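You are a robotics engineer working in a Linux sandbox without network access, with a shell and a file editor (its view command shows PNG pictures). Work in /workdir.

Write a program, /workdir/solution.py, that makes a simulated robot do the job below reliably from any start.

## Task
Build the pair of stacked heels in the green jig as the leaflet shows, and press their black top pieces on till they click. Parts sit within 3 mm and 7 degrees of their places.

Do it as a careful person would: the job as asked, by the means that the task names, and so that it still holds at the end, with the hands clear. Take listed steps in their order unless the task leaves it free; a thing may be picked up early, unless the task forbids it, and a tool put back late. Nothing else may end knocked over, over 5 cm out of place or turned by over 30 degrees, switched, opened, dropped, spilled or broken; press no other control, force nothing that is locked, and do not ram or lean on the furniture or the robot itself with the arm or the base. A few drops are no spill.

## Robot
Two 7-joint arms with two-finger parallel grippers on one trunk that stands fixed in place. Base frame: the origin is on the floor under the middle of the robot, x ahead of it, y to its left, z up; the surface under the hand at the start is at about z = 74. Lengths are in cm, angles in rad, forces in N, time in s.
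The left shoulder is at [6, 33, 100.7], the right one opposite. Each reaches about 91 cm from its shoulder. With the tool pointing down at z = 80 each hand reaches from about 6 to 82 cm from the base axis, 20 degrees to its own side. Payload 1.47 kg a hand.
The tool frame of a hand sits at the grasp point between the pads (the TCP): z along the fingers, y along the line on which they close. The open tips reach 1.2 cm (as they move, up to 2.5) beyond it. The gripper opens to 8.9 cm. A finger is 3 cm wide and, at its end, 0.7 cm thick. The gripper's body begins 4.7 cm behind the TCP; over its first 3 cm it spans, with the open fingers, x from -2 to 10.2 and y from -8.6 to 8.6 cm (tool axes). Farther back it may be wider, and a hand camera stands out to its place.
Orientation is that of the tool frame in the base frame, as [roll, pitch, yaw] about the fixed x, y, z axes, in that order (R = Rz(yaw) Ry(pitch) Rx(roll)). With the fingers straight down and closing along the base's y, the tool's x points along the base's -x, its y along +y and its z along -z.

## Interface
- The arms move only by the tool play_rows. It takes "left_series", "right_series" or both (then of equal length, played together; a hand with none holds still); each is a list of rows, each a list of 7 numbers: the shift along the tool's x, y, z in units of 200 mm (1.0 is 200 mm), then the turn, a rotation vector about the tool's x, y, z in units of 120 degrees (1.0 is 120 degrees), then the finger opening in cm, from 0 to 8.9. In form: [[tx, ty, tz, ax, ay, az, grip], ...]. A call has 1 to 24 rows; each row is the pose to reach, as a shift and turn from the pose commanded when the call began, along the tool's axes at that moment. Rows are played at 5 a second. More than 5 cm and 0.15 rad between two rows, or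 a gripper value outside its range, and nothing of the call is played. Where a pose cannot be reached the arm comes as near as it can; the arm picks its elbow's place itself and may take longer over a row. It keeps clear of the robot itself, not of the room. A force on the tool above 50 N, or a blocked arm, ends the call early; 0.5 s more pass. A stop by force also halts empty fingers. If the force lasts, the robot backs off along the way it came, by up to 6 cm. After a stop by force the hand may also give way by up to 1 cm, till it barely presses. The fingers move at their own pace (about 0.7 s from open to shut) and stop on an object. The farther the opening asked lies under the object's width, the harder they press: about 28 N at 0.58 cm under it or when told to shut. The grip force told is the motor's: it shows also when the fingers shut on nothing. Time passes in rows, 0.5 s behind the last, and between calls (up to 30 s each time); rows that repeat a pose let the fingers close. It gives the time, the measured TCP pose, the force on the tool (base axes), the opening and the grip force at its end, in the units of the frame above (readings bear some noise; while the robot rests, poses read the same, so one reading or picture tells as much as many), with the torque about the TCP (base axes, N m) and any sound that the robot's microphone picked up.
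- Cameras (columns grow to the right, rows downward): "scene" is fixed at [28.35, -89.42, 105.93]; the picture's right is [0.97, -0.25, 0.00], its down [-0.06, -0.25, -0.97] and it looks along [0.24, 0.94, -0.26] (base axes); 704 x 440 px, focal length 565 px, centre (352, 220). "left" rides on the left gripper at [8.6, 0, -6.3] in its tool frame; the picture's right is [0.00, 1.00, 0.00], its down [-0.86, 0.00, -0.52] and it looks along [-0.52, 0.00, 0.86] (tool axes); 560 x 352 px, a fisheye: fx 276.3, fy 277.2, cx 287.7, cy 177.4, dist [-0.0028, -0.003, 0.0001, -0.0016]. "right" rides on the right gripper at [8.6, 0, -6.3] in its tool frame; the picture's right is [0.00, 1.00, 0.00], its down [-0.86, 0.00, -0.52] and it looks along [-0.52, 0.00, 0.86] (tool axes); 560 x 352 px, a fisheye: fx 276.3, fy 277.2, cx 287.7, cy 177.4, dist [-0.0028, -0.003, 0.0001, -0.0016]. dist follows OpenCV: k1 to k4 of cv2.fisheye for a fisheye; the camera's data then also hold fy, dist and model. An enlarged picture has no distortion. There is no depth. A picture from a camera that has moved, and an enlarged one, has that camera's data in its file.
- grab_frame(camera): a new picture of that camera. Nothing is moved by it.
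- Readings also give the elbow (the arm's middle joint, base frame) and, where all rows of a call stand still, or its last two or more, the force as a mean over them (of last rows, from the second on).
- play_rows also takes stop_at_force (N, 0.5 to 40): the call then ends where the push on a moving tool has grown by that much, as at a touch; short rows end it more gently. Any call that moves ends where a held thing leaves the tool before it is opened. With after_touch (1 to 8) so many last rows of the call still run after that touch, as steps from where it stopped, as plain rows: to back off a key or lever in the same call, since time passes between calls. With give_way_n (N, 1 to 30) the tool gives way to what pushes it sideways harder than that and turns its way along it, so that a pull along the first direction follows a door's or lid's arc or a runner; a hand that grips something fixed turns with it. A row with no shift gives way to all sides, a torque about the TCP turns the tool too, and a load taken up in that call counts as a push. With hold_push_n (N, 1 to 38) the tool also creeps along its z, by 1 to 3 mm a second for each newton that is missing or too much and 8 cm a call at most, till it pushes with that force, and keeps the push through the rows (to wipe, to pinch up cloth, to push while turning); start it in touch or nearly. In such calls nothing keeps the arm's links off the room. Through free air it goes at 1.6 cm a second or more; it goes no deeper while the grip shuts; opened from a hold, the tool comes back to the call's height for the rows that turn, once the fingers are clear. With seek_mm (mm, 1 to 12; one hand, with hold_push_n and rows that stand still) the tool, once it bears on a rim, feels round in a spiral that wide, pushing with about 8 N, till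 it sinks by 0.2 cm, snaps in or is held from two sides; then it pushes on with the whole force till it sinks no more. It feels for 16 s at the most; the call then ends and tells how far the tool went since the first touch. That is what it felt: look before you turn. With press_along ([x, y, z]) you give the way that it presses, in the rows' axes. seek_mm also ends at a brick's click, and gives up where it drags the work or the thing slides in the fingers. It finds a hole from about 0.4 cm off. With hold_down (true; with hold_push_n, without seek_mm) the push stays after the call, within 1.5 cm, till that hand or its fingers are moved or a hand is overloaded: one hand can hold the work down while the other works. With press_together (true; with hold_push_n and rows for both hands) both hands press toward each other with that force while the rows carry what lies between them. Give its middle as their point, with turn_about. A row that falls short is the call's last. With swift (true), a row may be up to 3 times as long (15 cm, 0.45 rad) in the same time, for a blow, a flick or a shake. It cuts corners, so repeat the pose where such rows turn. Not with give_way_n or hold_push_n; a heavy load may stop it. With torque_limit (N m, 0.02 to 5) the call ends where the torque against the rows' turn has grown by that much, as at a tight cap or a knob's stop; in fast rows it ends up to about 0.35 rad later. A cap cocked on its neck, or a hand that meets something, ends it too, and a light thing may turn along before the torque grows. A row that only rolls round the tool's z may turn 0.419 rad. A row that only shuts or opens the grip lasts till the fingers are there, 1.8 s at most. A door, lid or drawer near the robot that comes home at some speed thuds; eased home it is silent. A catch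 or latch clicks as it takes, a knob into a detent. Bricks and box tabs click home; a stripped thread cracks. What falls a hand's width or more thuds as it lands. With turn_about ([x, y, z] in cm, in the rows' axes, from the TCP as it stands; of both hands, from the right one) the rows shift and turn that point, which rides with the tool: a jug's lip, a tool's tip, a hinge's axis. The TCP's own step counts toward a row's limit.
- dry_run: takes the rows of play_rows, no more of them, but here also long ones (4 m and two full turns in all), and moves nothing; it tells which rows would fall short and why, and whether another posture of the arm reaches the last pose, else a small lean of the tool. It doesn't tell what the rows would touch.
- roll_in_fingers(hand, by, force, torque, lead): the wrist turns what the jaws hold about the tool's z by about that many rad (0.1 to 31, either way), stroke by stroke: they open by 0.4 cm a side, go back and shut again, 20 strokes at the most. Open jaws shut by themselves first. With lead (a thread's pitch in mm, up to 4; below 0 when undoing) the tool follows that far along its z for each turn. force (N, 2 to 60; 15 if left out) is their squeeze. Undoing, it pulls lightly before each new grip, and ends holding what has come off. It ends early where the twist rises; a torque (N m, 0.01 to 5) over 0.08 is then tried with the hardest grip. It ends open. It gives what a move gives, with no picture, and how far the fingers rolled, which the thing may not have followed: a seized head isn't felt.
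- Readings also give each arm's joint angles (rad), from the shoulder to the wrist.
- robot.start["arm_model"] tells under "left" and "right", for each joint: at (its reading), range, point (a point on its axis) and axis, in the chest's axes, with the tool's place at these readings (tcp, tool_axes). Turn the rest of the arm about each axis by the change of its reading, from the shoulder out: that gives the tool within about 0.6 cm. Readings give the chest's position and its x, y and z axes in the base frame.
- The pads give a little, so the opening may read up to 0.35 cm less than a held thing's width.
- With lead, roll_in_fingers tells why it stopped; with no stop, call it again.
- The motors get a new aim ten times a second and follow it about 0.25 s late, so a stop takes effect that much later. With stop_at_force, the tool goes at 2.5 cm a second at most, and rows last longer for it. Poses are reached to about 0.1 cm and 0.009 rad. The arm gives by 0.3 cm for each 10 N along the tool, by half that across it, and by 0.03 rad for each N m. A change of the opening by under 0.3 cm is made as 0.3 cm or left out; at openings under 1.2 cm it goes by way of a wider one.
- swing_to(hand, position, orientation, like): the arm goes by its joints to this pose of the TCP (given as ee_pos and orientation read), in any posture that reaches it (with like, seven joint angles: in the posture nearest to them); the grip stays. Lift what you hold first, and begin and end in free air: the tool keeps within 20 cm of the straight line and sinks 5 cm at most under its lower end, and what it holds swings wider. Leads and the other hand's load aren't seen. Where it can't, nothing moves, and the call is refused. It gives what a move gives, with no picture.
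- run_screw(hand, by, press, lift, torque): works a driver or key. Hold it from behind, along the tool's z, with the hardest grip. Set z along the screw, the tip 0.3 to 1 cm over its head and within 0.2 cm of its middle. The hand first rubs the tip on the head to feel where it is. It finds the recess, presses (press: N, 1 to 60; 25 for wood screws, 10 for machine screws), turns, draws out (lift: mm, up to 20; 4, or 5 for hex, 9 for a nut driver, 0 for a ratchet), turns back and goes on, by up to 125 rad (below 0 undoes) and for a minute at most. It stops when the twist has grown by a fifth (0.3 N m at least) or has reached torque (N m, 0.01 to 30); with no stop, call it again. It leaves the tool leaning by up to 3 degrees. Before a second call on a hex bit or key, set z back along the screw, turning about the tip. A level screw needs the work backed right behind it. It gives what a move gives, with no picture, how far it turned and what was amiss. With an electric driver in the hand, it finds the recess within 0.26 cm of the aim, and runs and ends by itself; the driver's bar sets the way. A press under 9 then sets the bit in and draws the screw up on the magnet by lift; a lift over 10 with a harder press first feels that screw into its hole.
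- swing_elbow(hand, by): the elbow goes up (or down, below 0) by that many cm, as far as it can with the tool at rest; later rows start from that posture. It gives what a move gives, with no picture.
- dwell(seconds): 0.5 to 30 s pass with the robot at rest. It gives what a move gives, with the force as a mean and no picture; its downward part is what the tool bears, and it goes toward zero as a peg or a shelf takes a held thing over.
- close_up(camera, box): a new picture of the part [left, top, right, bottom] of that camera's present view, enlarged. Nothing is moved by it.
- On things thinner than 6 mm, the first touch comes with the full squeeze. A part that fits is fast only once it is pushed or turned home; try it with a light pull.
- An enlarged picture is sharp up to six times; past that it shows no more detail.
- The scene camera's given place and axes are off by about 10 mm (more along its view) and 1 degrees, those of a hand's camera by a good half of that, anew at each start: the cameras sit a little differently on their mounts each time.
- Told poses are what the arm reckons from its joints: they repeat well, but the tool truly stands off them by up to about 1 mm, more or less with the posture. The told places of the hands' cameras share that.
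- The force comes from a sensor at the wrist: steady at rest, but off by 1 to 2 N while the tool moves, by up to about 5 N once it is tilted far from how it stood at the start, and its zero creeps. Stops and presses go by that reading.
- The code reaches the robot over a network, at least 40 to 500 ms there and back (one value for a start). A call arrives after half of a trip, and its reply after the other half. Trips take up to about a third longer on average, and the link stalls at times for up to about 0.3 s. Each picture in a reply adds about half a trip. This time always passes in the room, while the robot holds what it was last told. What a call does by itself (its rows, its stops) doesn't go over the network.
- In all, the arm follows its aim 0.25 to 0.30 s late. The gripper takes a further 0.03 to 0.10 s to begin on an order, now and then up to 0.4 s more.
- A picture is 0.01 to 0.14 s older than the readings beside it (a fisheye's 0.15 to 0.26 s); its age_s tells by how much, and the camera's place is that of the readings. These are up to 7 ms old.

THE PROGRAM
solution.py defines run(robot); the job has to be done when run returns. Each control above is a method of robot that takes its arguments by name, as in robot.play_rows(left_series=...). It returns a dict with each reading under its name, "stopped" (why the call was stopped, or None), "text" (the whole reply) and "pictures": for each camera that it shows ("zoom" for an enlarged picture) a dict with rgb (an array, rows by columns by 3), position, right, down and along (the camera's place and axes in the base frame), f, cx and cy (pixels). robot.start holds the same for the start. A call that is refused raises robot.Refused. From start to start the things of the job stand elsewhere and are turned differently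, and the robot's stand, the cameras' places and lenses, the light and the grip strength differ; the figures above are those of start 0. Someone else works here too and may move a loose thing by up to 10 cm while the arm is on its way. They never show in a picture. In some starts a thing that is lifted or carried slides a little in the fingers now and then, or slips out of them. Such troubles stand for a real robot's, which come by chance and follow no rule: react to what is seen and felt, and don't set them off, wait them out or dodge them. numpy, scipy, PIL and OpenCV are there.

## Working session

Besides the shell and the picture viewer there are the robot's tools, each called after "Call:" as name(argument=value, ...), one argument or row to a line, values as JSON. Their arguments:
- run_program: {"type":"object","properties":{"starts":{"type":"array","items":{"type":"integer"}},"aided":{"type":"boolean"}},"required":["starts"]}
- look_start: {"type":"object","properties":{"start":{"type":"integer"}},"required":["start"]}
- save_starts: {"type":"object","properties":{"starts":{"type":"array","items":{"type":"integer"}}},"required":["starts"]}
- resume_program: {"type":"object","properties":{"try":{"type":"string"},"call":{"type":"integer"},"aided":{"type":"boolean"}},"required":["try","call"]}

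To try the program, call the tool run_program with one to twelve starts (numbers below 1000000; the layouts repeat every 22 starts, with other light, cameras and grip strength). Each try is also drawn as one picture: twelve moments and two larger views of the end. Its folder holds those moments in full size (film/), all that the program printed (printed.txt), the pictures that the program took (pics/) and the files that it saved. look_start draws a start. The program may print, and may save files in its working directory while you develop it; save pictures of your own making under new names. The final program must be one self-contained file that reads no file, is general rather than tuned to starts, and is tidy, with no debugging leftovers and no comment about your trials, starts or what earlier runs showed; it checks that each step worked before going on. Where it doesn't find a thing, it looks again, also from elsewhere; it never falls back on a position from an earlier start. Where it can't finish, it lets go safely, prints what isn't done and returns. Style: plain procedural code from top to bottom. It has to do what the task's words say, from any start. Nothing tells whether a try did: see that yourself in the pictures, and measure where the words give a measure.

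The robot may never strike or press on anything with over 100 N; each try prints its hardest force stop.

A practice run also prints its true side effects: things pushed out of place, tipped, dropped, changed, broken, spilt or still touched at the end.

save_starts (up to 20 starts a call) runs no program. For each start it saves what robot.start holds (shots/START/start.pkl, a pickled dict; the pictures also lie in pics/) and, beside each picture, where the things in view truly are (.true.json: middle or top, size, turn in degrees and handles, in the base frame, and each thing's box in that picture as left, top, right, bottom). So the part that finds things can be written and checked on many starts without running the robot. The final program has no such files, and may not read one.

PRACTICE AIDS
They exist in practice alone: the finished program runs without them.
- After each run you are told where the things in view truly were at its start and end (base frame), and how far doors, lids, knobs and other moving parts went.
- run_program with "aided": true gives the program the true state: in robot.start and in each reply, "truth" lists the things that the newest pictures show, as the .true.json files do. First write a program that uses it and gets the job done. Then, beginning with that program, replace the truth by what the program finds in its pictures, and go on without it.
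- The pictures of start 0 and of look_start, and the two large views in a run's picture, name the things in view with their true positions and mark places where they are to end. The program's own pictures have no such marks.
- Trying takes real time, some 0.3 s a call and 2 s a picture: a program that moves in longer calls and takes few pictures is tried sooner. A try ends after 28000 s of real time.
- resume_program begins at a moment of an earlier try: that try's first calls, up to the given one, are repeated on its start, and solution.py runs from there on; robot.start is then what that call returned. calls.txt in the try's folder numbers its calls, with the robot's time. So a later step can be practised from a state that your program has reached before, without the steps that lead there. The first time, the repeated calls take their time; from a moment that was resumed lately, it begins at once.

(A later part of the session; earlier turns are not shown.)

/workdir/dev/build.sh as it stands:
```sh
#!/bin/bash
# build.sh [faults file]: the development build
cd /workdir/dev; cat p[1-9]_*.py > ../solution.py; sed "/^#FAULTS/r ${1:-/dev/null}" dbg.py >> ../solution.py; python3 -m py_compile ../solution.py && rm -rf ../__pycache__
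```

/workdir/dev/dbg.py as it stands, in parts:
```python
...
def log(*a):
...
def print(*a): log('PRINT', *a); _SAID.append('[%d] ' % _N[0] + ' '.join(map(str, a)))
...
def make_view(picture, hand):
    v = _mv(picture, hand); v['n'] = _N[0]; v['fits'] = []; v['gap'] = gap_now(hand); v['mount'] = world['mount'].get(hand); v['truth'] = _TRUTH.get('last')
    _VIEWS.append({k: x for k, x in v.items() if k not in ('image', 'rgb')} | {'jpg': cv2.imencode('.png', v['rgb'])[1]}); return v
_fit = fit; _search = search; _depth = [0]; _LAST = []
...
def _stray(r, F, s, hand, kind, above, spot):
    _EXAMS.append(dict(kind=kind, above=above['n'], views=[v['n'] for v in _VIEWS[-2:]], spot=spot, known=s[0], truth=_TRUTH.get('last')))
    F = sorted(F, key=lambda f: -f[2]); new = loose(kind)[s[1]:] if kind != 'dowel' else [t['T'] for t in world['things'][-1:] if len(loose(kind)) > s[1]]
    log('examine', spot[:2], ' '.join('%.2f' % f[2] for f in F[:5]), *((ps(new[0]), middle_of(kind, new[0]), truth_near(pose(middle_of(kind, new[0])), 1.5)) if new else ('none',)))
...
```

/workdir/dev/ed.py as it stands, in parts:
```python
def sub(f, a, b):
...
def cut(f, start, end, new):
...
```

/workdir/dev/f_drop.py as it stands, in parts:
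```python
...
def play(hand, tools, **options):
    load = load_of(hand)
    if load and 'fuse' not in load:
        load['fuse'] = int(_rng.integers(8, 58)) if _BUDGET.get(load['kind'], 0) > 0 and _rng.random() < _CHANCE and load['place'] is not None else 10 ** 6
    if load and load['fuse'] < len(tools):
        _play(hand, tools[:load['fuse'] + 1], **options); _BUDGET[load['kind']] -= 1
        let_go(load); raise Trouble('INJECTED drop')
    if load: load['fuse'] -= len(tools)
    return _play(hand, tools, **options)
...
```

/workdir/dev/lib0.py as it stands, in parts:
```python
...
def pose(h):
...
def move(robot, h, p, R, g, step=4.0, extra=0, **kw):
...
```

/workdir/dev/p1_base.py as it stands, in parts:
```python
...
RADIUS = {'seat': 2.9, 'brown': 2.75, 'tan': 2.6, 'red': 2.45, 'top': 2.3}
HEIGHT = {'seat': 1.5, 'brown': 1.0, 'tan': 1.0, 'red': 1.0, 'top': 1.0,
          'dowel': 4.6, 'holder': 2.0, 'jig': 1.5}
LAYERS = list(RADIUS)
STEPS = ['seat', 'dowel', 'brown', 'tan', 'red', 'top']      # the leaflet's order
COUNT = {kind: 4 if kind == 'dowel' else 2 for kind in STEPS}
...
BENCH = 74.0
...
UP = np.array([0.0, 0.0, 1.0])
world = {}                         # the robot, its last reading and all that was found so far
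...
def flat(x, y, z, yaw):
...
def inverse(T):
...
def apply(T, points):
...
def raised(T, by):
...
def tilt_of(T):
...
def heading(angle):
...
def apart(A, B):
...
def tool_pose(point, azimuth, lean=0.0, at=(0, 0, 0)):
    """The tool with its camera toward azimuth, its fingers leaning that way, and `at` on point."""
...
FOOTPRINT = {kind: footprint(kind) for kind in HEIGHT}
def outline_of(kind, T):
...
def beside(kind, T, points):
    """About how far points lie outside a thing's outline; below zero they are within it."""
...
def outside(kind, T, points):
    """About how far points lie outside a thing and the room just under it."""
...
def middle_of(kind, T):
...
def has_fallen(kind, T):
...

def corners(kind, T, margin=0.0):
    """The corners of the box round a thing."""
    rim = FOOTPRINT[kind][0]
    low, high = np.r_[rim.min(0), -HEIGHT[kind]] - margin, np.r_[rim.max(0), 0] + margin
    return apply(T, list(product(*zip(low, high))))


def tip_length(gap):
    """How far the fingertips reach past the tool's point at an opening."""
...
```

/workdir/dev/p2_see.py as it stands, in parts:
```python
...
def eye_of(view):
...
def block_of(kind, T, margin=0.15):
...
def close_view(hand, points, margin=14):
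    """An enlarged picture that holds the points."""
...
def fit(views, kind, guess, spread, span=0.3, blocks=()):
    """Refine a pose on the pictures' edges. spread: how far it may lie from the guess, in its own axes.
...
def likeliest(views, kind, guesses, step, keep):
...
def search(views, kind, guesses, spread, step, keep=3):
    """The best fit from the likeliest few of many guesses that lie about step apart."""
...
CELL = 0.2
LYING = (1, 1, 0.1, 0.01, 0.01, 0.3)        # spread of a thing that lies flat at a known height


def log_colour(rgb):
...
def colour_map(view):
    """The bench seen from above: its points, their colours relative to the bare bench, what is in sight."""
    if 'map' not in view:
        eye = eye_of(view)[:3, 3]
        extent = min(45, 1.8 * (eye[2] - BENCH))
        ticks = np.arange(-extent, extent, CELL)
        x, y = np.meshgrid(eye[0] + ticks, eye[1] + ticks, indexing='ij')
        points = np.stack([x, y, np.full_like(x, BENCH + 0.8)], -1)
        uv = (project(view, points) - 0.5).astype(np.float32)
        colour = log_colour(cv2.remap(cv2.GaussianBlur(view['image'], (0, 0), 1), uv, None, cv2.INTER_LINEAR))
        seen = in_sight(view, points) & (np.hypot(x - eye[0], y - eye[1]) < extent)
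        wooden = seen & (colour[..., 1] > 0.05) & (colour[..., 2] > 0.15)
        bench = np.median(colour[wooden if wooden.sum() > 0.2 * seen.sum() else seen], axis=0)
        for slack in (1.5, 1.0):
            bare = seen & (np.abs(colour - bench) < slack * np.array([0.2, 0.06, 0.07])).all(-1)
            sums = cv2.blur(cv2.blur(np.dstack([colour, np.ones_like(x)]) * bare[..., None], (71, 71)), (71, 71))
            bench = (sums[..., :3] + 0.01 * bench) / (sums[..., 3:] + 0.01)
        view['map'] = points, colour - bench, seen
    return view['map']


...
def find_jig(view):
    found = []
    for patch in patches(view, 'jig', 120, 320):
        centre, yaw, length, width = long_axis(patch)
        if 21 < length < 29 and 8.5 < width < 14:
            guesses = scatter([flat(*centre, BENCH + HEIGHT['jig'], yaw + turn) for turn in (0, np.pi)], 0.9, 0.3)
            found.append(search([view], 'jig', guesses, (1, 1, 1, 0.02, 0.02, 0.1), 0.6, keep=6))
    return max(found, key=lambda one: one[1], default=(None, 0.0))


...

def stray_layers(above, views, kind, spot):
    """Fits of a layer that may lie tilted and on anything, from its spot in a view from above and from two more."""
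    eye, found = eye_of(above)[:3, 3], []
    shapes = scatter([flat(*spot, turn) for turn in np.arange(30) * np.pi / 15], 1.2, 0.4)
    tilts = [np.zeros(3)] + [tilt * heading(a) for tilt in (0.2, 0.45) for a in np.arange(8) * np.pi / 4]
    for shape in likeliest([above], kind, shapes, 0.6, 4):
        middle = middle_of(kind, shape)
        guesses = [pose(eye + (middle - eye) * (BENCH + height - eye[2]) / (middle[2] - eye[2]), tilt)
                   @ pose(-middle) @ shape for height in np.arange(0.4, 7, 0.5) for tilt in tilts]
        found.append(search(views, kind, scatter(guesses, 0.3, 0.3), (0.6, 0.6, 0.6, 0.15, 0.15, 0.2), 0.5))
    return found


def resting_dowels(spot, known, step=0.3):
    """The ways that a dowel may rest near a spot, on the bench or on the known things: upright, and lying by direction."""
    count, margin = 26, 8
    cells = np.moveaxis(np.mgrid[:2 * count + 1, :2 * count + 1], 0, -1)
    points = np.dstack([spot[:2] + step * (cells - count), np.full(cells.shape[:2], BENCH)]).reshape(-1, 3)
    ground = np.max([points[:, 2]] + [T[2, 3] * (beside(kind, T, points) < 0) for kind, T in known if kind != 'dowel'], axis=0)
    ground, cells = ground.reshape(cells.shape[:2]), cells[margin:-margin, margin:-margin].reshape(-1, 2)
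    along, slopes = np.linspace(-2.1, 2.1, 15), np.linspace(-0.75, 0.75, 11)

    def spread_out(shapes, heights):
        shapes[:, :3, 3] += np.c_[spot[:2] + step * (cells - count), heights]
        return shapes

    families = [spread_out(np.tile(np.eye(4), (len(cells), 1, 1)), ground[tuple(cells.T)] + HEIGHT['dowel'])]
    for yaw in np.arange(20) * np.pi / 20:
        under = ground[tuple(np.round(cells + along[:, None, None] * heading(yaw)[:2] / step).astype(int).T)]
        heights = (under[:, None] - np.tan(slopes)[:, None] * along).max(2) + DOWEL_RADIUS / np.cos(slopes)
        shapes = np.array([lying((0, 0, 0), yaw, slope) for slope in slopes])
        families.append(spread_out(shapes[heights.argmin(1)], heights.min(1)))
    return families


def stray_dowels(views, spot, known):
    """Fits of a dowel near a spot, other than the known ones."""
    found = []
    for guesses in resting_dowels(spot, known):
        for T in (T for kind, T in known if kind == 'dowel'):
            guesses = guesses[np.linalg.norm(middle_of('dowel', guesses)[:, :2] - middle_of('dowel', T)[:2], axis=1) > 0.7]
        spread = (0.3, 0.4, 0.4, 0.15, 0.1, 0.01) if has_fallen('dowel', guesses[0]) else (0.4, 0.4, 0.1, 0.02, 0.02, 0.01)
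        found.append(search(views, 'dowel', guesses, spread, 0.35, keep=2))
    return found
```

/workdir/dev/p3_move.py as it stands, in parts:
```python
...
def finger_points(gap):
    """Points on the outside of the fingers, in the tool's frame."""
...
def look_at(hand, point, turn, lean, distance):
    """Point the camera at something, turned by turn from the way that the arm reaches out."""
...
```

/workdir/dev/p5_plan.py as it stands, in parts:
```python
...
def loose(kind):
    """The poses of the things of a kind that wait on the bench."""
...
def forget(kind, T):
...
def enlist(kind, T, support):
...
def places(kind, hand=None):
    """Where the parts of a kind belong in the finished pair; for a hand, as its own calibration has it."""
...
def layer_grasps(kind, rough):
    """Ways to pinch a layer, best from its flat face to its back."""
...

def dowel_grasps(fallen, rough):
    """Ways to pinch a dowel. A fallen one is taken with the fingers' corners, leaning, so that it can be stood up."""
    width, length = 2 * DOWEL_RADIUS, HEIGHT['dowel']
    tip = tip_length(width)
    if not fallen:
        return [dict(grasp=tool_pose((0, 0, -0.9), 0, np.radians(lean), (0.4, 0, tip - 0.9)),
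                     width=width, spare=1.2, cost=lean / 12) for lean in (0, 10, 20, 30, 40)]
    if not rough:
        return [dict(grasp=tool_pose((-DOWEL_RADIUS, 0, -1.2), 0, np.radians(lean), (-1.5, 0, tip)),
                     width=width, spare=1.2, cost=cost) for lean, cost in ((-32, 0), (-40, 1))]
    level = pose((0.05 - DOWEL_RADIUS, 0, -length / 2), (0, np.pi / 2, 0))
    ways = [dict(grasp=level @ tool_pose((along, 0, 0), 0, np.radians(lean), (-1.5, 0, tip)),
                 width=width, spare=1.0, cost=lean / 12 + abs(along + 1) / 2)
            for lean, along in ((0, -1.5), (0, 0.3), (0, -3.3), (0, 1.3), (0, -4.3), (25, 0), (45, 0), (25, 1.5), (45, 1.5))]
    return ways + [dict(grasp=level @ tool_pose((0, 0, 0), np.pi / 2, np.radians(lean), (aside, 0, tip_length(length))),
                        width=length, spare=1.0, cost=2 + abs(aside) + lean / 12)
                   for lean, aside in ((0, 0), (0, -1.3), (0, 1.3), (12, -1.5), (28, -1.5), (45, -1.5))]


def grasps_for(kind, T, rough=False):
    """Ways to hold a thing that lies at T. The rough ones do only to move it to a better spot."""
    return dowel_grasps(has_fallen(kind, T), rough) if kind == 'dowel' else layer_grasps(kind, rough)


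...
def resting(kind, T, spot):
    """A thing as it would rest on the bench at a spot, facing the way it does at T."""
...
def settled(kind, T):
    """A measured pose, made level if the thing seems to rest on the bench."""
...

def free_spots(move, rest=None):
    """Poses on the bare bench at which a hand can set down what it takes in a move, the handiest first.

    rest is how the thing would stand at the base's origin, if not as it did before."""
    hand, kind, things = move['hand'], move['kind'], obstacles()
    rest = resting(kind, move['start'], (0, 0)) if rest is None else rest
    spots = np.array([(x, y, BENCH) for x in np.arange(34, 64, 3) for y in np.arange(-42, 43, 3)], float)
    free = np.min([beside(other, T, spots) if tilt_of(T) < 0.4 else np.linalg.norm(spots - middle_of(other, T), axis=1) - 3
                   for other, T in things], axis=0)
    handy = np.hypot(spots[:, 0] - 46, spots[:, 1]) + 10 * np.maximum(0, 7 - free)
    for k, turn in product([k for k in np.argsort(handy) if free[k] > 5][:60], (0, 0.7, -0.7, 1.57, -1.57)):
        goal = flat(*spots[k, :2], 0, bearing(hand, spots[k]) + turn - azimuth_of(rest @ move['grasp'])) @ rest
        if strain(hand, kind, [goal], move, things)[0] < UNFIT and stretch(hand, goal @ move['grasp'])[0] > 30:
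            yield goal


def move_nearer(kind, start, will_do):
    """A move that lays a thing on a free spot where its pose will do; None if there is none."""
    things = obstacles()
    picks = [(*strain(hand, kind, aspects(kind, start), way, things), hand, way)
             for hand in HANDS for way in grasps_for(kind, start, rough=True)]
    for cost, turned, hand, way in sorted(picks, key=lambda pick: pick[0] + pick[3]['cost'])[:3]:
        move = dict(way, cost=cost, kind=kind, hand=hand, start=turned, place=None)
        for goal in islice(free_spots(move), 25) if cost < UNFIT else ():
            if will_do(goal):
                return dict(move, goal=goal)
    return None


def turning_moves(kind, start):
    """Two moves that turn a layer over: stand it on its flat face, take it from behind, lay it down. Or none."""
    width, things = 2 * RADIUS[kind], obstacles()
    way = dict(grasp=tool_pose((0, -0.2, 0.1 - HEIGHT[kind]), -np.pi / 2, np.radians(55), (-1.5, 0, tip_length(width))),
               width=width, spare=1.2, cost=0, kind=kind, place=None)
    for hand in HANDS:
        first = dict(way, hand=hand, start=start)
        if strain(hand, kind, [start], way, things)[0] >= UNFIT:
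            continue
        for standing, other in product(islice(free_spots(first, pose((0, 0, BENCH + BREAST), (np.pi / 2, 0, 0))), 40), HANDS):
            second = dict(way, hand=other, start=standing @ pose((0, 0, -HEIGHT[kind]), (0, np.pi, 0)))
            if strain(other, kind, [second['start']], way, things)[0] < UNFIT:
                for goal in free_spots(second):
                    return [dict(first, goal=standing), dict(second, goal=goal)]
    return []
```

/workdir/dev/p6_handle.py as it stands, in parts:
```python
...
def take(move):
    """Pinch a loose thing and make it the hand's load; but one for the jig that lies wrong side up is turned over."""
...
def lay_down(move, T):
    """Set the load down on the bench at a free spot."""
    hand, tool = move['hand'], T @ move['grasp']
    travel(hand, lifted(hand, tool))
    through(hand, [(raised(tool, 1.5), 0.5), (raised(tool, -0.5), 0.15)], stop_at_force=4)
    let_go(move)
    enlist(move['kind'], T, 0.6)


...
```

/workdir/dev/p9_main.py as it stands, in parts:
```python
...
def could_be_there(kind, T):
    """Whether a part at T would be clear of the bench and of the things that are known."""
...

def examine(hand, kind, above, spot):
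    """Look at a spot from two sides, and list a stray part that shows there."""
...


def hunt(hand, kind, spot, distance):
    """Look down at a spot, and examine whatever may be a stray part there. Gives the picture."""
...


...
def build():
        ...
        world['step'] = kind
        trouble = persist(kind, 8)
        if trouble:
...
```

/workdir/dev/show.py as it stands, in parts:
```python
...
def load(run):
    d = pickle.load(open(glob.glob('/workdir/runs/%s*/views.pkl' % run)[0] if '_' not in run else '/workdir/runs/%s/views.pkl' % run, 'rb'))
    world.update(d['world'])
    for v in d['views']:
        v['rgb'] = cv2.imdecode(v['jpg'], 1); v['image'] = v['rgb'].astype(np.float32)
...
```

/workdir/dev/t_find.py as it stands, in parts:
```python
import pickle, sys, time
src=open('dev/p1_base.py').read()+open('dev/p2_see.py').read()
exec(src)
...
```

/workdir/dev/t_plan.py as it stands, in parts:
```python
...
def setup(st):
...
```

```bash
cd /workdir/dev; python3 - <<'E'
from ed import *
cut('p2_see.py','def stray_layers(','def resting_dowels(','''def along_sight(view, point, level):
    """Where the line of sight to a point passes a height."""
    eye = eye_of(view)[:3, 3]
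    return eye + (point - eye) * (level - eye[2]) / (point[2] - eye[2])


def poses_from(turns, shifts):
    poses = np.tile(np.eye(4), (len(shifts), 1, 1))
    poses[:, :3, :3], poses[:, :3, 3] = turns.as_matrix(), shifts
    return poses


def stray_layers(above, views, kind, spot):
    """Fits of a layer that shows at a spot from above and may lie at any height and tilt; the level ones come first."""
    draw, plain = np.random.default_rng(0).uniform, [dict(view, blocks=[]) for view in views]
    for (least, most, count), height in product(TILTS, np.arange(0.5, 7)):
        turns = Rotation.from_euler('zxz', draw((0, least, 0), (2 * np.pi, most, 2 * np.pi), (count, 3)))
        middles = along_sight(above, spot, BENCH + height) + draw(-1, 1, (count, 3)) * (1.3, 1.3, 0.5)
        guesses = likeliest(plain, kind, poses_from(turns, middles) @ pose(HEIGHT[kind] / 2 * UP), 0.9, 30)
        shakes = poses_from(Rotation.from_rotvec(draw(-0.15, 0.15, (40, 3))), draw(-0.4, 0.4, (40, 3)))
        guesses = likeliest(plain, kind, [T @ shake for T in guesses for shake in shakes], 0.5, 2)
        yield from (fit(views, kind, T, (0.6, 0.6, 0.6, 0.2, 0.2, 0.2), 0.5) for T in guesses)


''')
sub('p2_see.py',"LYING = (1, 1, 0.1, 0.01, 0.01, 0.3)        # spread of a thing that lies flat at a known height\n",
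"LYING = (1, 1, 0.1, 0.01, 0.01, 0.3)        # spread of a thing that lies flat at a known height\nTILTS = ((0, 0.1, 1200), (0.1, 0.5, 2500), (0.5, 1.0, 4000), (1.0, np.pi / 2, 6000))    # ranges, and guesses for each\n")
sub('p2_see.py','''    found = []
    for guesses in resting_dowels(spot, known):''','''    for guesses in resting_dowels(spot, known):''')
sub('p2_see.py','''        found.append(search(views, 'dowel', guesses, spread, 0.35, keep=2))
    return found
''','''        yield search(views, 'dowel', guesses, spread, 0.35, keep=2)
''')
cut('p9_main.py','def examine(','def hunt(','''def identify(kind, above, views, spot):
    """The best pose for a stray part at a spot, and its support."""
    known, best = obstacles(), (None, 0.0)
    for view in views:
        view['blocks'] += [block_of(other, T, -0.1) for other, T in known if apart(T, pose(spot)) < 20]
    for T, support in stray_dowels(views, spot, known) if kind == 'dowel' else stray_layers(above, views, kind, spot):
        if support > best[1] and could_be_there(kind, T):
            best = T, support
        if best[1] > 0.75:
            break
    return best


def examine(hand, kind, above, spot):
    """Look at a spot from two sides, and list a stray part that shows there."""
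    middle, views = along_sight(above, spot, BENCH + 3.5), []
    for turn in (-0.9, 0.9):
        look_at(hand, middle, turn, 0, 22)
        views.append(close_view(hand, middle + list(product((-5, 5), (-5, 5), (-3.5, 3.5)))))
    T, support = identify(kind, above, views, spot)
    if support > 0.55:
        enlist(kind, settled(kind, T), support)


''')
sub('p6_handle.py','''    eye = eye_of(view)[:3, 3]
    ray = middle_of(kind, view['tool'] @ inverse(grasp)) - eye
    shift = world['jig'][:3, 3] - eye - ray * (world['jig'][2, 3] - eye[2]) / min(ray[2], -0.1)
''','''    shift = world['jig'][:3, 3] - along_sight(view, middle_of(kind, view['tool'] @ inverse(grasp)), world['jig'][2, 3])
''')
sub('dbg.py',"cv2.imencode('.png', v['rgb'])[1]","cv2.imencode('.jpg', v['rgb'], [cv2.IMWRITE_JPEG_QUALITY, 93, cv2.IMWRITE_JPEG_SAMPLING_FACTOR, cv2.IMWRITE_JPEG_SAMPLING_FACTOR_444])[1]")
sub('dbg.py',"v['truth'] = _TRUTH.get('last')\n    _VIEWS.append({k: x for k, x in v.items() if k not in ('image', 'rgb')}","v['truth'] = _TRUTH.get('last')\n    _VIEWS.append({k: (list(x) if k == 'blocks' else x) for k, x in v.items() if k not in ('image', 'rgb')}")
sub('dbg.py',"_EXAMS.append(dict(kind=kind,","_EXAMS.append(dict(jig=world['jig'], kind=kind,")
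sub('show.py',"    world.update(d['world'])\n","    world.update(d['world']); world['exams'] = d.get('exams', [])\n")
E
cat > t_stray.py <<'E'
"""t_stray.py [kind=..] runs...: redo the examinations offline"""
import sys,time; sys.path.insert(0,'/workdir/dev')
from show import *
exec(open('/workdir/dev/p5_plan.py').read()); exec(open('/workdir/dev/p9_main.py').read())
np.set_printoptions(precision=1, suppress=True, linewidth=200)
opt=dict(a.split('=') for a in sys.argv[1:] if '=' in a)
for run in [a for a in sys.argv[1:] if '=' not in a]:
    V={v['n']:v for v in load(run)}
    for e in world['exams']:
        if e['kind'] not in opt.get('kind',e['kind']) or str(e['views'][1]) not in opt.get('n',str(e['views'][1])).split(','): continue
        obstacles=lambda: e['known']; t=time.time()
        T,s=identify(e['kind'],V[e['above']],[dict(V[n],blocks=list(V[n]['blocks'])) for n in e['views']],e['spot'])
        m=middle_of(e['kind'],T) if T is not None else e['spot']; tr=min(e['truth'],key=lambda t:np.linalg.norm(t['centre']-m))
        print(run[-7:],e['views'][1],e['kind'],'%.0fs %.2f'%(time.time()-t,s),m,'t%d'%np.degrees(tilt_of(T)) if T is not None else '','|',tr['name'][5:9],'off %.1f'%np.linalg.norm(tr['centre']-m),'t',tr['tilt'],flush=True)
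E
cd ..; (python3 dev/t_stray.py 018_start32 > /tmp/o1 & python3 dev/t_stray.py 017_start25 017_start29 017_start30 > /tmp/o2; wait); cat /tmp/o1 /tmp/o2
```

```text
start32 108 dowel 8s 0.44 [70.2 18.5 76.4] t80 | dowe off 2.4 t 0
start32 112 dowel 1s 0.83 [58.5 -1.3 77.8] t0 | dowe off 0.1 t 0
start32 147 dowel 9s 0.52 [69.4 18.1 74.4] t89 |  hol off 5.6 t 0
start32 177 brown 1s 0.76 [ 58.3 -17.2  74.4] t1 | lift off 0.2 t 0
start32 192 brown 33s 0.64 [36.9 30.1 74.4] t1 | lift off 0.1 t 0
start32 219 brown 32s 0.74 [61.2  5.9 76.9] t1 | lift off 0.1 t 0
start32 258 tan 1s 0.76 [48.  -2.3 74.4] t0 | lift off 0.2 t 0
start32 275 tan 2s 0.78 [61.2 -5.9 78. ] t0 | lift off 0.1 t 0
start32 309 red 27s 0.70 [68.5 -1.5 75.5] t16 | lift off 0.1 t 164
start32 324 red 1s 0.76 [ 62.4 -21.1  74.4] t1 | lift off 0.1 t 0
start32 340 red 1s 0.81 [52.6  5.8 74.4] t1 | lift off 0.2 t 0
start32 354 red 1s 0.80 [48.5  5.6 74.5] t1 | lift off 0.3 t 180
start32 427 top 21s 0.72 [61.2  5.9 80.1] t0 | iece off 0.3 t 0
start25 55 brown 1s 0.80 [ 42.8 -17.1  74.5] t0 | lift off 0.1 t 0
start25 102 dowel 1s 0.82 [ 66.1 -14.3  77.8] t0 | dowe off 0.1 t 0
start25 165 dowel 7s 0.78 [59.9 -8.6 76.8] t89 | dowe off 0.1 t 90
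start29 129 dowel 1s 0.85 [62.8  1.5 77.8] t0 | dowe off 0.0 t 0
start29 159 dowel 1s 0.78 [ 68.  -16.1  76.3] t0 | dowe off 0.1 t 0
start29 173 dowel 10s 0.70 [ 68.9 -13.8  74.5] t89 | dowe off 0.2 t 90
start30 54 brown 31s 0.74 [44.8  6.4 74.5] t0 | lift off 0.1 t 0
```

```bash
cd /workdir; p() { awk -v a=$2 -v b=$3 '{n=substr($1,2)+0} n>=a && n<=b' runs/$1/log.txt | sed 's/ J .*[0-9] \(\[\|$\)/ \1/' | cut -c1-${4:-190}; }; p 018_start31 50 57; p 018_start31 78 84; echo; p 018_start32 192 201;  p 018_start32 219 226; echo; p 018_start33 572 645 170 | grep -v " play_ .*[0-9] $"; grep -h "not where" -B2 runs/018_start31/log.txt | tail -3 | cut -c1-200; declare -f p > dev/p.sh
```

```text
[50 140]   . play_ l 7  [58.01, 49.98, 98.08] F [0.2, -0.1, 0.0] gap 8.88 
[51 142]   . swing l 0  [58.02, 49.94, 98.13] F [0.2, -0.1, 0.0] gap 8.88 
[52 144]   . play_ r 13  [73.11, -30.47, 83.31] F [0.0, 0.2, -0.1] gap 7.28 
[54 148] again seat 0.93 (73.11 -30.49 75.52 | -0.2 0.1 -16.9) seat[73.2, -30.3, 74.7] y-17.0 t0
[54 148] upturned seat False holes 0.93
[55 148]   . play_ r 20 stop=5 [73.25, -30.42, 77.26] F [0.0, 0.3, 1.1] gap 7.28 ['stopped in row 20 (right hand)']
[56 155]   . play_ r 3  [73.25, -30.43, 77.26] F [-0.2, 0.3, 1.0] gap 7.28 
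[57 156]   . play_ r 7  [73.21, -30.49, 83.28] F [0.2, -0.1, -0.3] gap 7.28 
[57 158] PRINT Trouble: the fingers did not get hold of a seat.
[57 158] ===== seat right 1 1.6 (56.22 8.61 75.51 | -0.1 0.0 83.0) (61.20 -16.06 76.51 | 0.0 0.0 -90.0) (0.00 0.05 1.33 | 180.0 0.0 0.0)
[78 218] examine [ 60.7  -12.13] 0.92 0.92 0.92 0.92 (60.68 -12.22 77.01 | -0.4 -0.1 -62.9) [ 60.67 -12.22  76.26] seat[60.8, -12.1, 76.2] y-63.0 t0
[78 218] ===== seat right 0 1.8 (73.11 -30.50 75.50 | 0.0 0.0 -16.9) (61.20 -4.06 76.51 | 0.0 0.0 -90.0) (0.00 0.05 1.33 | 180.0 0.0 180.0)
[79 218]   . play_ r 17  [73.14, -30.43, 83.24] F [0.1, 0.1, 0.0] gap 7.28 
[81 229] again seat 0.08 (73.18 -30.53 75.51 | -0.0 -0.0 -14.5) 
[81 229] PRINT Trouble: a seat is not where it was.
[81 229] ===== seat right 0 1.9 (60.68 -12.22 77.01 | -0.4 -0.1 -62.9) (61.20 -4.06 76.51 | 0.0 0.0 -90.0) (0.00 0.05 1.33 | 180.0 0.0 180.0)
[82 229]   . play_ r 11  [60.75, -12.16, 83.29] F [0.3, 0.4, 0.2] gap 7.28 
[84 234] again seat 0.94 (60.69 -12.18 77.02 | -0.2 0.0 -62.9) seat[60.8, -12.1, 76.2] y-63.0 t0
[84 234] upturned seat False holes 0.94

[192 531] examine [36.91 30.31] 0.64 0.64 0.64 0.64 (36.87 30.07 75.00 | 0.0 0.0 -156.4) [36.87 30.07 74.5 ] lift[36.8, 30.1, 74.5] y-156.0 t0
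[192 531] ===== brown left 1 1.0 (36.87 30.07 75.00 | 0.0 0.0 -156.4) (61.24 -6.20 77.51 | 0.0 0.0 -90.1) (0.00 -0.03 1.37 | 180.0 0.0 180.0)
[193 531]   . play_ l 13  [58.02, 50.0, 98.0] F [-0.3, 0.0, 0.2] gap 8.83 
[194 540]   . swing l 0  [58.0, 49.99, 98.0] F [0.1, -0.2, 0.5] gap 8.83 
[195 544]   . play_ l 14  [36.79, 30.13, 83.29] F [0.2, -0.1, 0.1] gap 7.15 
[197 548] again brown 0.83 (36.94 30.02 74.90 | -0.3 0.2 -156.5) lift[36.8, 30.1, 74.5] y-156.0 t0
[198 548]   . play_ l 21 stop=5 [36.95, 30.06, 76.39] F [0.0, 0.0, 0.2] gap 7.15 
[199 555]   . play_ l 3  [36.95, 30.06, 76.39] F [0.0, 0.0, 0.1] gap 4.75 
[200 557]   . play_ l 3  [36.95, 30.05, 76.39] F [0.0, 0.0, 0.2] gap 7.15 
[201 559]   . play_ l 8  [36.89, 30.03, 83.32] F [-0.1, 0.1, 0.2] gap 7.15 
[201 561] PRINT Trouble: the fingers did not get hold of a brown lift.
[201 561] ===== brown right 0 1.1 (58.30 -17.16 75.00 | 0.0 0.0 -104.5) (61.26 5.80 77.51 | 0.0 0.0 -90.1) (0.00 -0.03 1.37 | 180.0 0.0 180.0)
[219 609] examine [61.09  5.98] 0.68 0.68 0.68 0.34 (61.18 5.90 77.44 | 0.3 1.2 -91.8) [61.18  5.91 76.94] seat[61.3, 5.9, 75.7] y-90.0 t0 lift[61.2, 6.0, 77.0] y-92.0 t0 dowe[60.9, 7.0, 77.
[220 609]   . play_ r 11  [61.79, 6.17, 86.14] F [-0.3, 0.2, 0.2] gap 8.83 
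[221 619] sits True brown 0.70 (61.17 5.91 77.41 | 0.2 0.2 -91.8) seat[61.3, 5.9, 75.7] y-90.0 t0 lift[61.2, 6.0, 77.0] y-92.0 t0
[221 619] ===== brown left 1 1.1 (36.94 30.02 75.00 | 0.0 0.0 -156.5) (61.24 -6.20 77.51 | 0.0 0.0 -90.1) (0.00 -0.03 1.37 | 180.0 0.0 0.0)
[222 619]   . play_ r 23  [57.79, -50.02, 97.99] F [-0.2, -0.1, 0.0] gap 8.83 
[223 625]   . play_ l 24  [39.34, 32.37, 84.98] F [-0.2, -0.4, -0.3] gap 7.15 
[224 631]   . play_ l 5  [36.95, 30.03, 83.25] F [0.0, -0.2, 0.4] gap 7.15 
[226 633] again brown 0.08 (36.89 30.06 74.99 | -0.0 -0.0 -157.7) 
[226 633] PRINT Trouble: a brown lift is not where it was.
[226 633] ===== brown right 1 0.9 (28.70 32.35 74.96 | -0.1 -0.1 -156.0) (61.24 -6.20 77.51 | 0.0 0.0 -90.1) (0.00 -0.03 1.37 | 180.0 0.0 180.0)

[572 1513] examine [ 63.67 -14.49] 0.62 0.62 0.62 0.25 (62.97 -14.44 76.92 | -11.3 -0.6 -163.4) [ 62.94 -14.35  76.43] iece[62.9, -14.1, 76.5] y16.0 t168
[572 1513] ===== top right 1 1.9 (62.97 -14.44 76.92 | -11.3 -0.6 -163.4) (61.17 -20.99 80.50 | 0.0 0.0 -90.1) (-0.00 0.00 1.52 | 180.0 0.0 90.0)
[575 1524] again top 0.74 (62.95 -14.44 76.97 | -11.6 -0.5 -163.7) iece[62.9, -14.1, 76.5] y16.0 t168
[575 1524] upturned top True holes 0.76
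[575 1524] ===== top right None 1.0 (62.95 -14.44 76.97 | -11.6 -0.5 -163.7) (46.00 0.00 75.00 | 0.0 0.0 -50.5) (-0.00 0.00 1.52 | 180.0 0.0 90.0)
[578 1528] again top 0.75 (62.94 -14.44 76.95 | -11.5 -0.3 -163.8) iece[62.9, -14.1, 76.5] y16.0 t168
[583 1542]   . play_ r 24 stop=4 [46.03, 0.03, 76.54] F [-0.7, 0.0, 0.3] gap 4.47 ['stopped in row 24 (right hand)']
[585 1551] ===== top left None 0.0 (46.00 0.00 75.00 | 0.0 0.0 -50.5) (46.00 0.00 76.80 | 90.0 0.0 90.6) (0.00 0.84 1.66 | 180.0 -55.0 -90.0)
[590 1564] again top 0.90 (46.14 0.25 75.05 | -0.0 -0.0 -50.5) iece[46.0, 0.0, 74.5] y129.0 t180
[596 1586]   . play_ l 4 stop=4 [47.71, 0.01, 77.68] F [-0.5, 0.3, 1.0] gap 4.47 ['stopped in row 2 (left hand): ']
[598 1591] ===== top left None 0.0 (45.00 -0.01 76.80 | 90.0 0.0 -89.4) (46.00 0.00 75.00 | 0.0 0.0 50.5) (0.00 0.84 1.66 | 180.0 -55.0 -90.0)
[600 1596]   . swing l 0  [58.14, 50.05, 97.93] F [-0.2, -0.3, 0.2] gap 5.85 
[604 1607] again top 0.84 (44.99 0.07 76.81 | 89.8 0.0 -89.3) iece[45.5, 0.0, 76.5] y-89.0 t90
[610 1628] REFUSED swing_to it found no way there; nothing moved
[613 1639]   . play_ l 4 stop=4 [45.42, 0.48, 76.68] F [0.7, 0.4, 0.7] gap 4.44 ['stopped in row 3 (left hand): ']
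[615 1644] ===== top right 1 0.8 (46.00 0.00 75.00 | 0.0 0.0 50.5) (61.17 -20.99 80.50 | 0.0 0.0 -90.1) (0.00 -0.25 1.44 | 180.0 0.0 0.0)
[619 1655] again top 0.81 (45.74 0.21 75.04 | 0.0 -0.1 50.1) iece[46.0, 0.1, 74.5] y50.0 t0
[619 1655] upturned top False holes 0.19
[624 1671] load (-0.06 -0.05 -0.01 | -0.2 -0.4 -0.4) top 0.71 (61.17 -15.89 82.50 | -0.3 -0.7 -90.3) iece[61.1, -15.8, 81.9] y-90.0 t0
[624 1671] place red 0.57 tip 0.72 tip 0.80 (61.04 -21.02 80.47 | 0.0 0.0 -90.5) (61.06 -21.04 80.47 | 0.0 0.0 -90.2) cal [ 61.06 -21.01]
[626 1675]   . play_ r 11 stop=3.5 [60.86, -21.09, 82.19] F [-0.7, -0.1, 0.5] gap 5.07 ['stopped in row 11 (right hand)']
[628 1679]   . play_ r 4 stop=4 [60.88, -21.09, 82.19] F [-0.8, -0.2, 0.4] gap 5.07 ['stopped in row 4 (right hand):']
[628 1680] feel top True [0.02 0.03 0.27]
[630 1684] ===== press 1
[633 1692]   . play_ r 20 stop=5 [60.71, -20.95, 83.08] F [-0.8, 0.3, 0.7] gap 0.0 ['stopped in row 17 (right hand)']
[636 1704]   . play_ r 14 hold=30 give=2 [60.71, -21.03, 82.92] F [-1.3, 0.2, 30.1] gap 0.0 ['heard: snap']
[645 1733] PRINT Both heels are built and their top pieces have clicked on.
[645 1733] real time 2360.5115282535553
[836 2465]   . play_ l 22  [61.63, 4.48, 83.67] F [-1.3, -0.8, -0.4] gap 7.68 J 0.3 0.7 -0.1 1.6 1.1 1.1 -2.2 
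[838 2470] again red 0.21 (60.85 4.11 74.96 | -0.1 -0.1 114.1) 
[838 2470] PRINT Trouble: a red lift is not where it was.
```

```bash
cd /workdir/dev; python3 - <<'E'
from ed import *
sub('p9_main.py',"if best[1] > 0.75:","if best[1] > 0.68:")
sub('p9_main.py',"    if support > 0.55:\n        enlist","    if support > 0.57:\n        enlist")
sub('p9_main.py',"persist(kind, 8)","persist(kind, 12)")
sub('p1_base.py','''def corners(''','''def on_edge(kind, T):
    return kind in LAYERS and tilt_of(T) > 0.6


def corners(''')
sub('p5_plan.py','''def dowel_grasps(''','''def edge_grasps(kind, T):
    """Ways to pinch across its width, from above, a layer that stands on its edge at T."""
    rim, tip, ways = outline_of(kind, T @ pose(-HEIGHT[kind] / 2 * UP)), tip_length(2 * RADIUS[kind]), []
    for flip, lean, aside, spare in product((0, np.pi), (0, 20, 40), (0, -1, 1), (1.6, 0.8)):
        tool = tool_pose(middle_of(kind, T), np.arctan2(T[1, 2], T[0, 2]) + flip, np.radians(lean), (aside, 0, tip - 1))
        x, y, z = apply(inverse(tool), rim).T
        across = y[(np.abs(x) < 1.5) & (z < tip)]
        ways.append(dict(grasp=inverse(T) @ tool @ pose((0, (across.max() + across.min()) / 2, 0)),
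                         width=np.ptp(across), spare=spare, cost=lean / 12 + abs(aside) + 3 * (1.6 - spare)))
    return ways


def dowel_grasps(''')
sub('p5_plan.py','''    return dowel_grasps(has_fallen(kind, T), rough) if kind == 'dowel' else layer_grasps(kind, rough)
''','''    if on_edge(kind, T):
        return edge_grasps(kind, T) if rough else []
    return dowel_grasps(has_fallen(kind, T), rough) if kind == 'dowel' else layer_grasps(kind, rough)
''')
sub('p5_plan.py','''def free_spots(move, rest=None):''','''def let_down(move):
    """How the load is best let go on the bench, at the base's origin. One taken on edge is tipped, to fall flat."""
    kind, held = move['kind'], inverse(move['grasp'])
    if not on_edge(kind, move['start']):
        return resting(kind, move['start'], (0, 0))
    tool = max((tool_pose((0, 0, 0), 0, lean) for lean in np.arange(-0.3, 1, 0.05)), key=lambda T: abs((T @ held)[2, 2]))
    lowest = apply(tool, np.vstack([finger_points(move['width']), outline_of(kind, held)]))[:, 2].min()
    return raised(tool @ held, BENCH + 0.1 - lowest)


def free_spots(move, rest=None):''')
sub('p5_plan.py','''    rest = resting(kind, move['start'], (0, 0)) if rest is None else rest
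''','''    rest = let_down(move) if rest is None else rest
''')
sub('p5_plan.py',"            if will_do(goal):","            if on_edge(kind, start) or will_do(goal):")
sub('p5_plan.py',"for goal in free_spots(second):","for goal in free_spots(second, flat(0, 0, BENCH + HEIGHT[kind], 0)):")
sub('p6_handle.py','''    enlist(move['kind'], T, 0.6)
''','''    if not on_edge(move['kind'], move['start']):
        enlist(move['kind'], T, 0.6)
''')
sub('p6_handle.py','''    """Set the load down on the bench at a free spot."""''','''    """Set the load down on the bench at a free spot. One that was on edge has to be looked for anew."""''')
open('f_edge.py','w').write('''# practice: stand some layers on edge first, and lose track of them
_persist0 = persist
def persist(kind, tries):
    if world['step'] == kind and kind in ('seat', 'brown', 'top'):
        for T in sorted(loose(kind), key=lambda T: T[0, 3]):
            moves = turning_moves(kind, T)
            if moves:
                try: take(moves[0]); lay_down(moves[0], moves[0]['goal']); forget(kind, moves[0]['goal']); log('PRINT edge', kind)
                except Trouble as t: log('INJECT failed', t)
                break
    return _persist0(kind, tries)
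''')
E
(echo "_BUDGET = dict(seat=0, dowel=0, brown=2, tan=2, red=4, top=4); _CHANCE = 0.9"; sed 's/integers(8, 58)/integers(18, 42)/' f_drop.py; cat f_edge.py) > f_all.py; ./build.sh f_all.py
cat > /tmp/d.py <<'E'
import sys; sys.path.insert(0,'dev')
from t_plan import *
for st in (9,0,3):
    setup(st); world['things']=[t for t in world['things'] if t['kind'] in ('holder','top')]
    world['built']=[(k,i) for k in STEPS[:4] for i in range(COUNT[k])]; rng=np.random.default_rng(st); res=''
    while len(res)<16:
        a=rng.uniform(0,6.3); tilt=rng.uniform(0.7,1.5); S=places('seat')[rng.integers(2)][:3,3]
        T=flat(0,0,0,a)@pose(turn=(0,tilt,0))@flat(0,0,0.5,rng.uniform(0,6.3))
        for d in np.arange(2.5,7,.1):
            X=pose(S*(1,1,0)+d*heading(a))@T; P=np.vstack([outline_of('red',X),outline_of('red',X@pose(-UP))])
            X=raised(X,(75.5 if beside('jig',world['jig'],P[[P[:,2].argmin()]])[0]<0 else 74)-P[:,2].min()); P=np.vstack([apply(X@pose(-z*UP),np.c_[FOOTPRINT['red'][0]*s,np.zeros(50)]) for s in (1,.6,.2) for z in (0,1)])
            if min(outside(k,Y,P).min() for k,Y in obstacles())>-0.05: break
        else: continue
        m=move_nearer('red',X,lambda g:False); res+='X' if m is None else str(int(np.degrees(np.arccos(abs(m['goal'][2,2])))/10))
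    print(st,res)
E
cd ..; python3 /tmp/d.py
```

```text
9 04X2531040023342
0 3242341351443520
3 0014X30414324044
```

```bash
cd /workdir; wc -l dev/*.py; ls runs | tail -5
```

```text
    33 dev/col.py
    85 dev/dbg.py
    20 dev/e1.py
    10 dev/e2.py
    23 dev/e3.py
    12 dev/e4.py
   137 dev/e5.py
    22 dev/e6.py
     4 dev/ed.py
    26 dev/f_all.py
    15 dev/f_dowel.py
    14 dev/f_drop.py
    11 dev/f_edge.py
    18 dev/f_flip.py
    20 dev/geo1.py
    74 dev/geo2.py
    26 dev/lib0.py
    68 dev/lib1.py
    23 dev/mk_layouts.py
   197 dev/p1_base.py
   443 dev/p2_see.py
   237 dev/p3_move.py
    98 dev/p4_survey.py
   219 dev/p5_plan.py
   264 dev/p6_handle.py
   157 dev/p9_main.py
    19 dev/probe1.py
    30 dev/show.py
    26 dev/stats.py
    17 dev/t_cal.py
    31 dev/t_dowel.py
    28 dev/t_find.py
    22 dev/t_plan.py
    14 dev/t_stray.py
    26 dev/view1.py
  2469 total
017_start30
018_start31
018_start32
018_start33
018_start44
```

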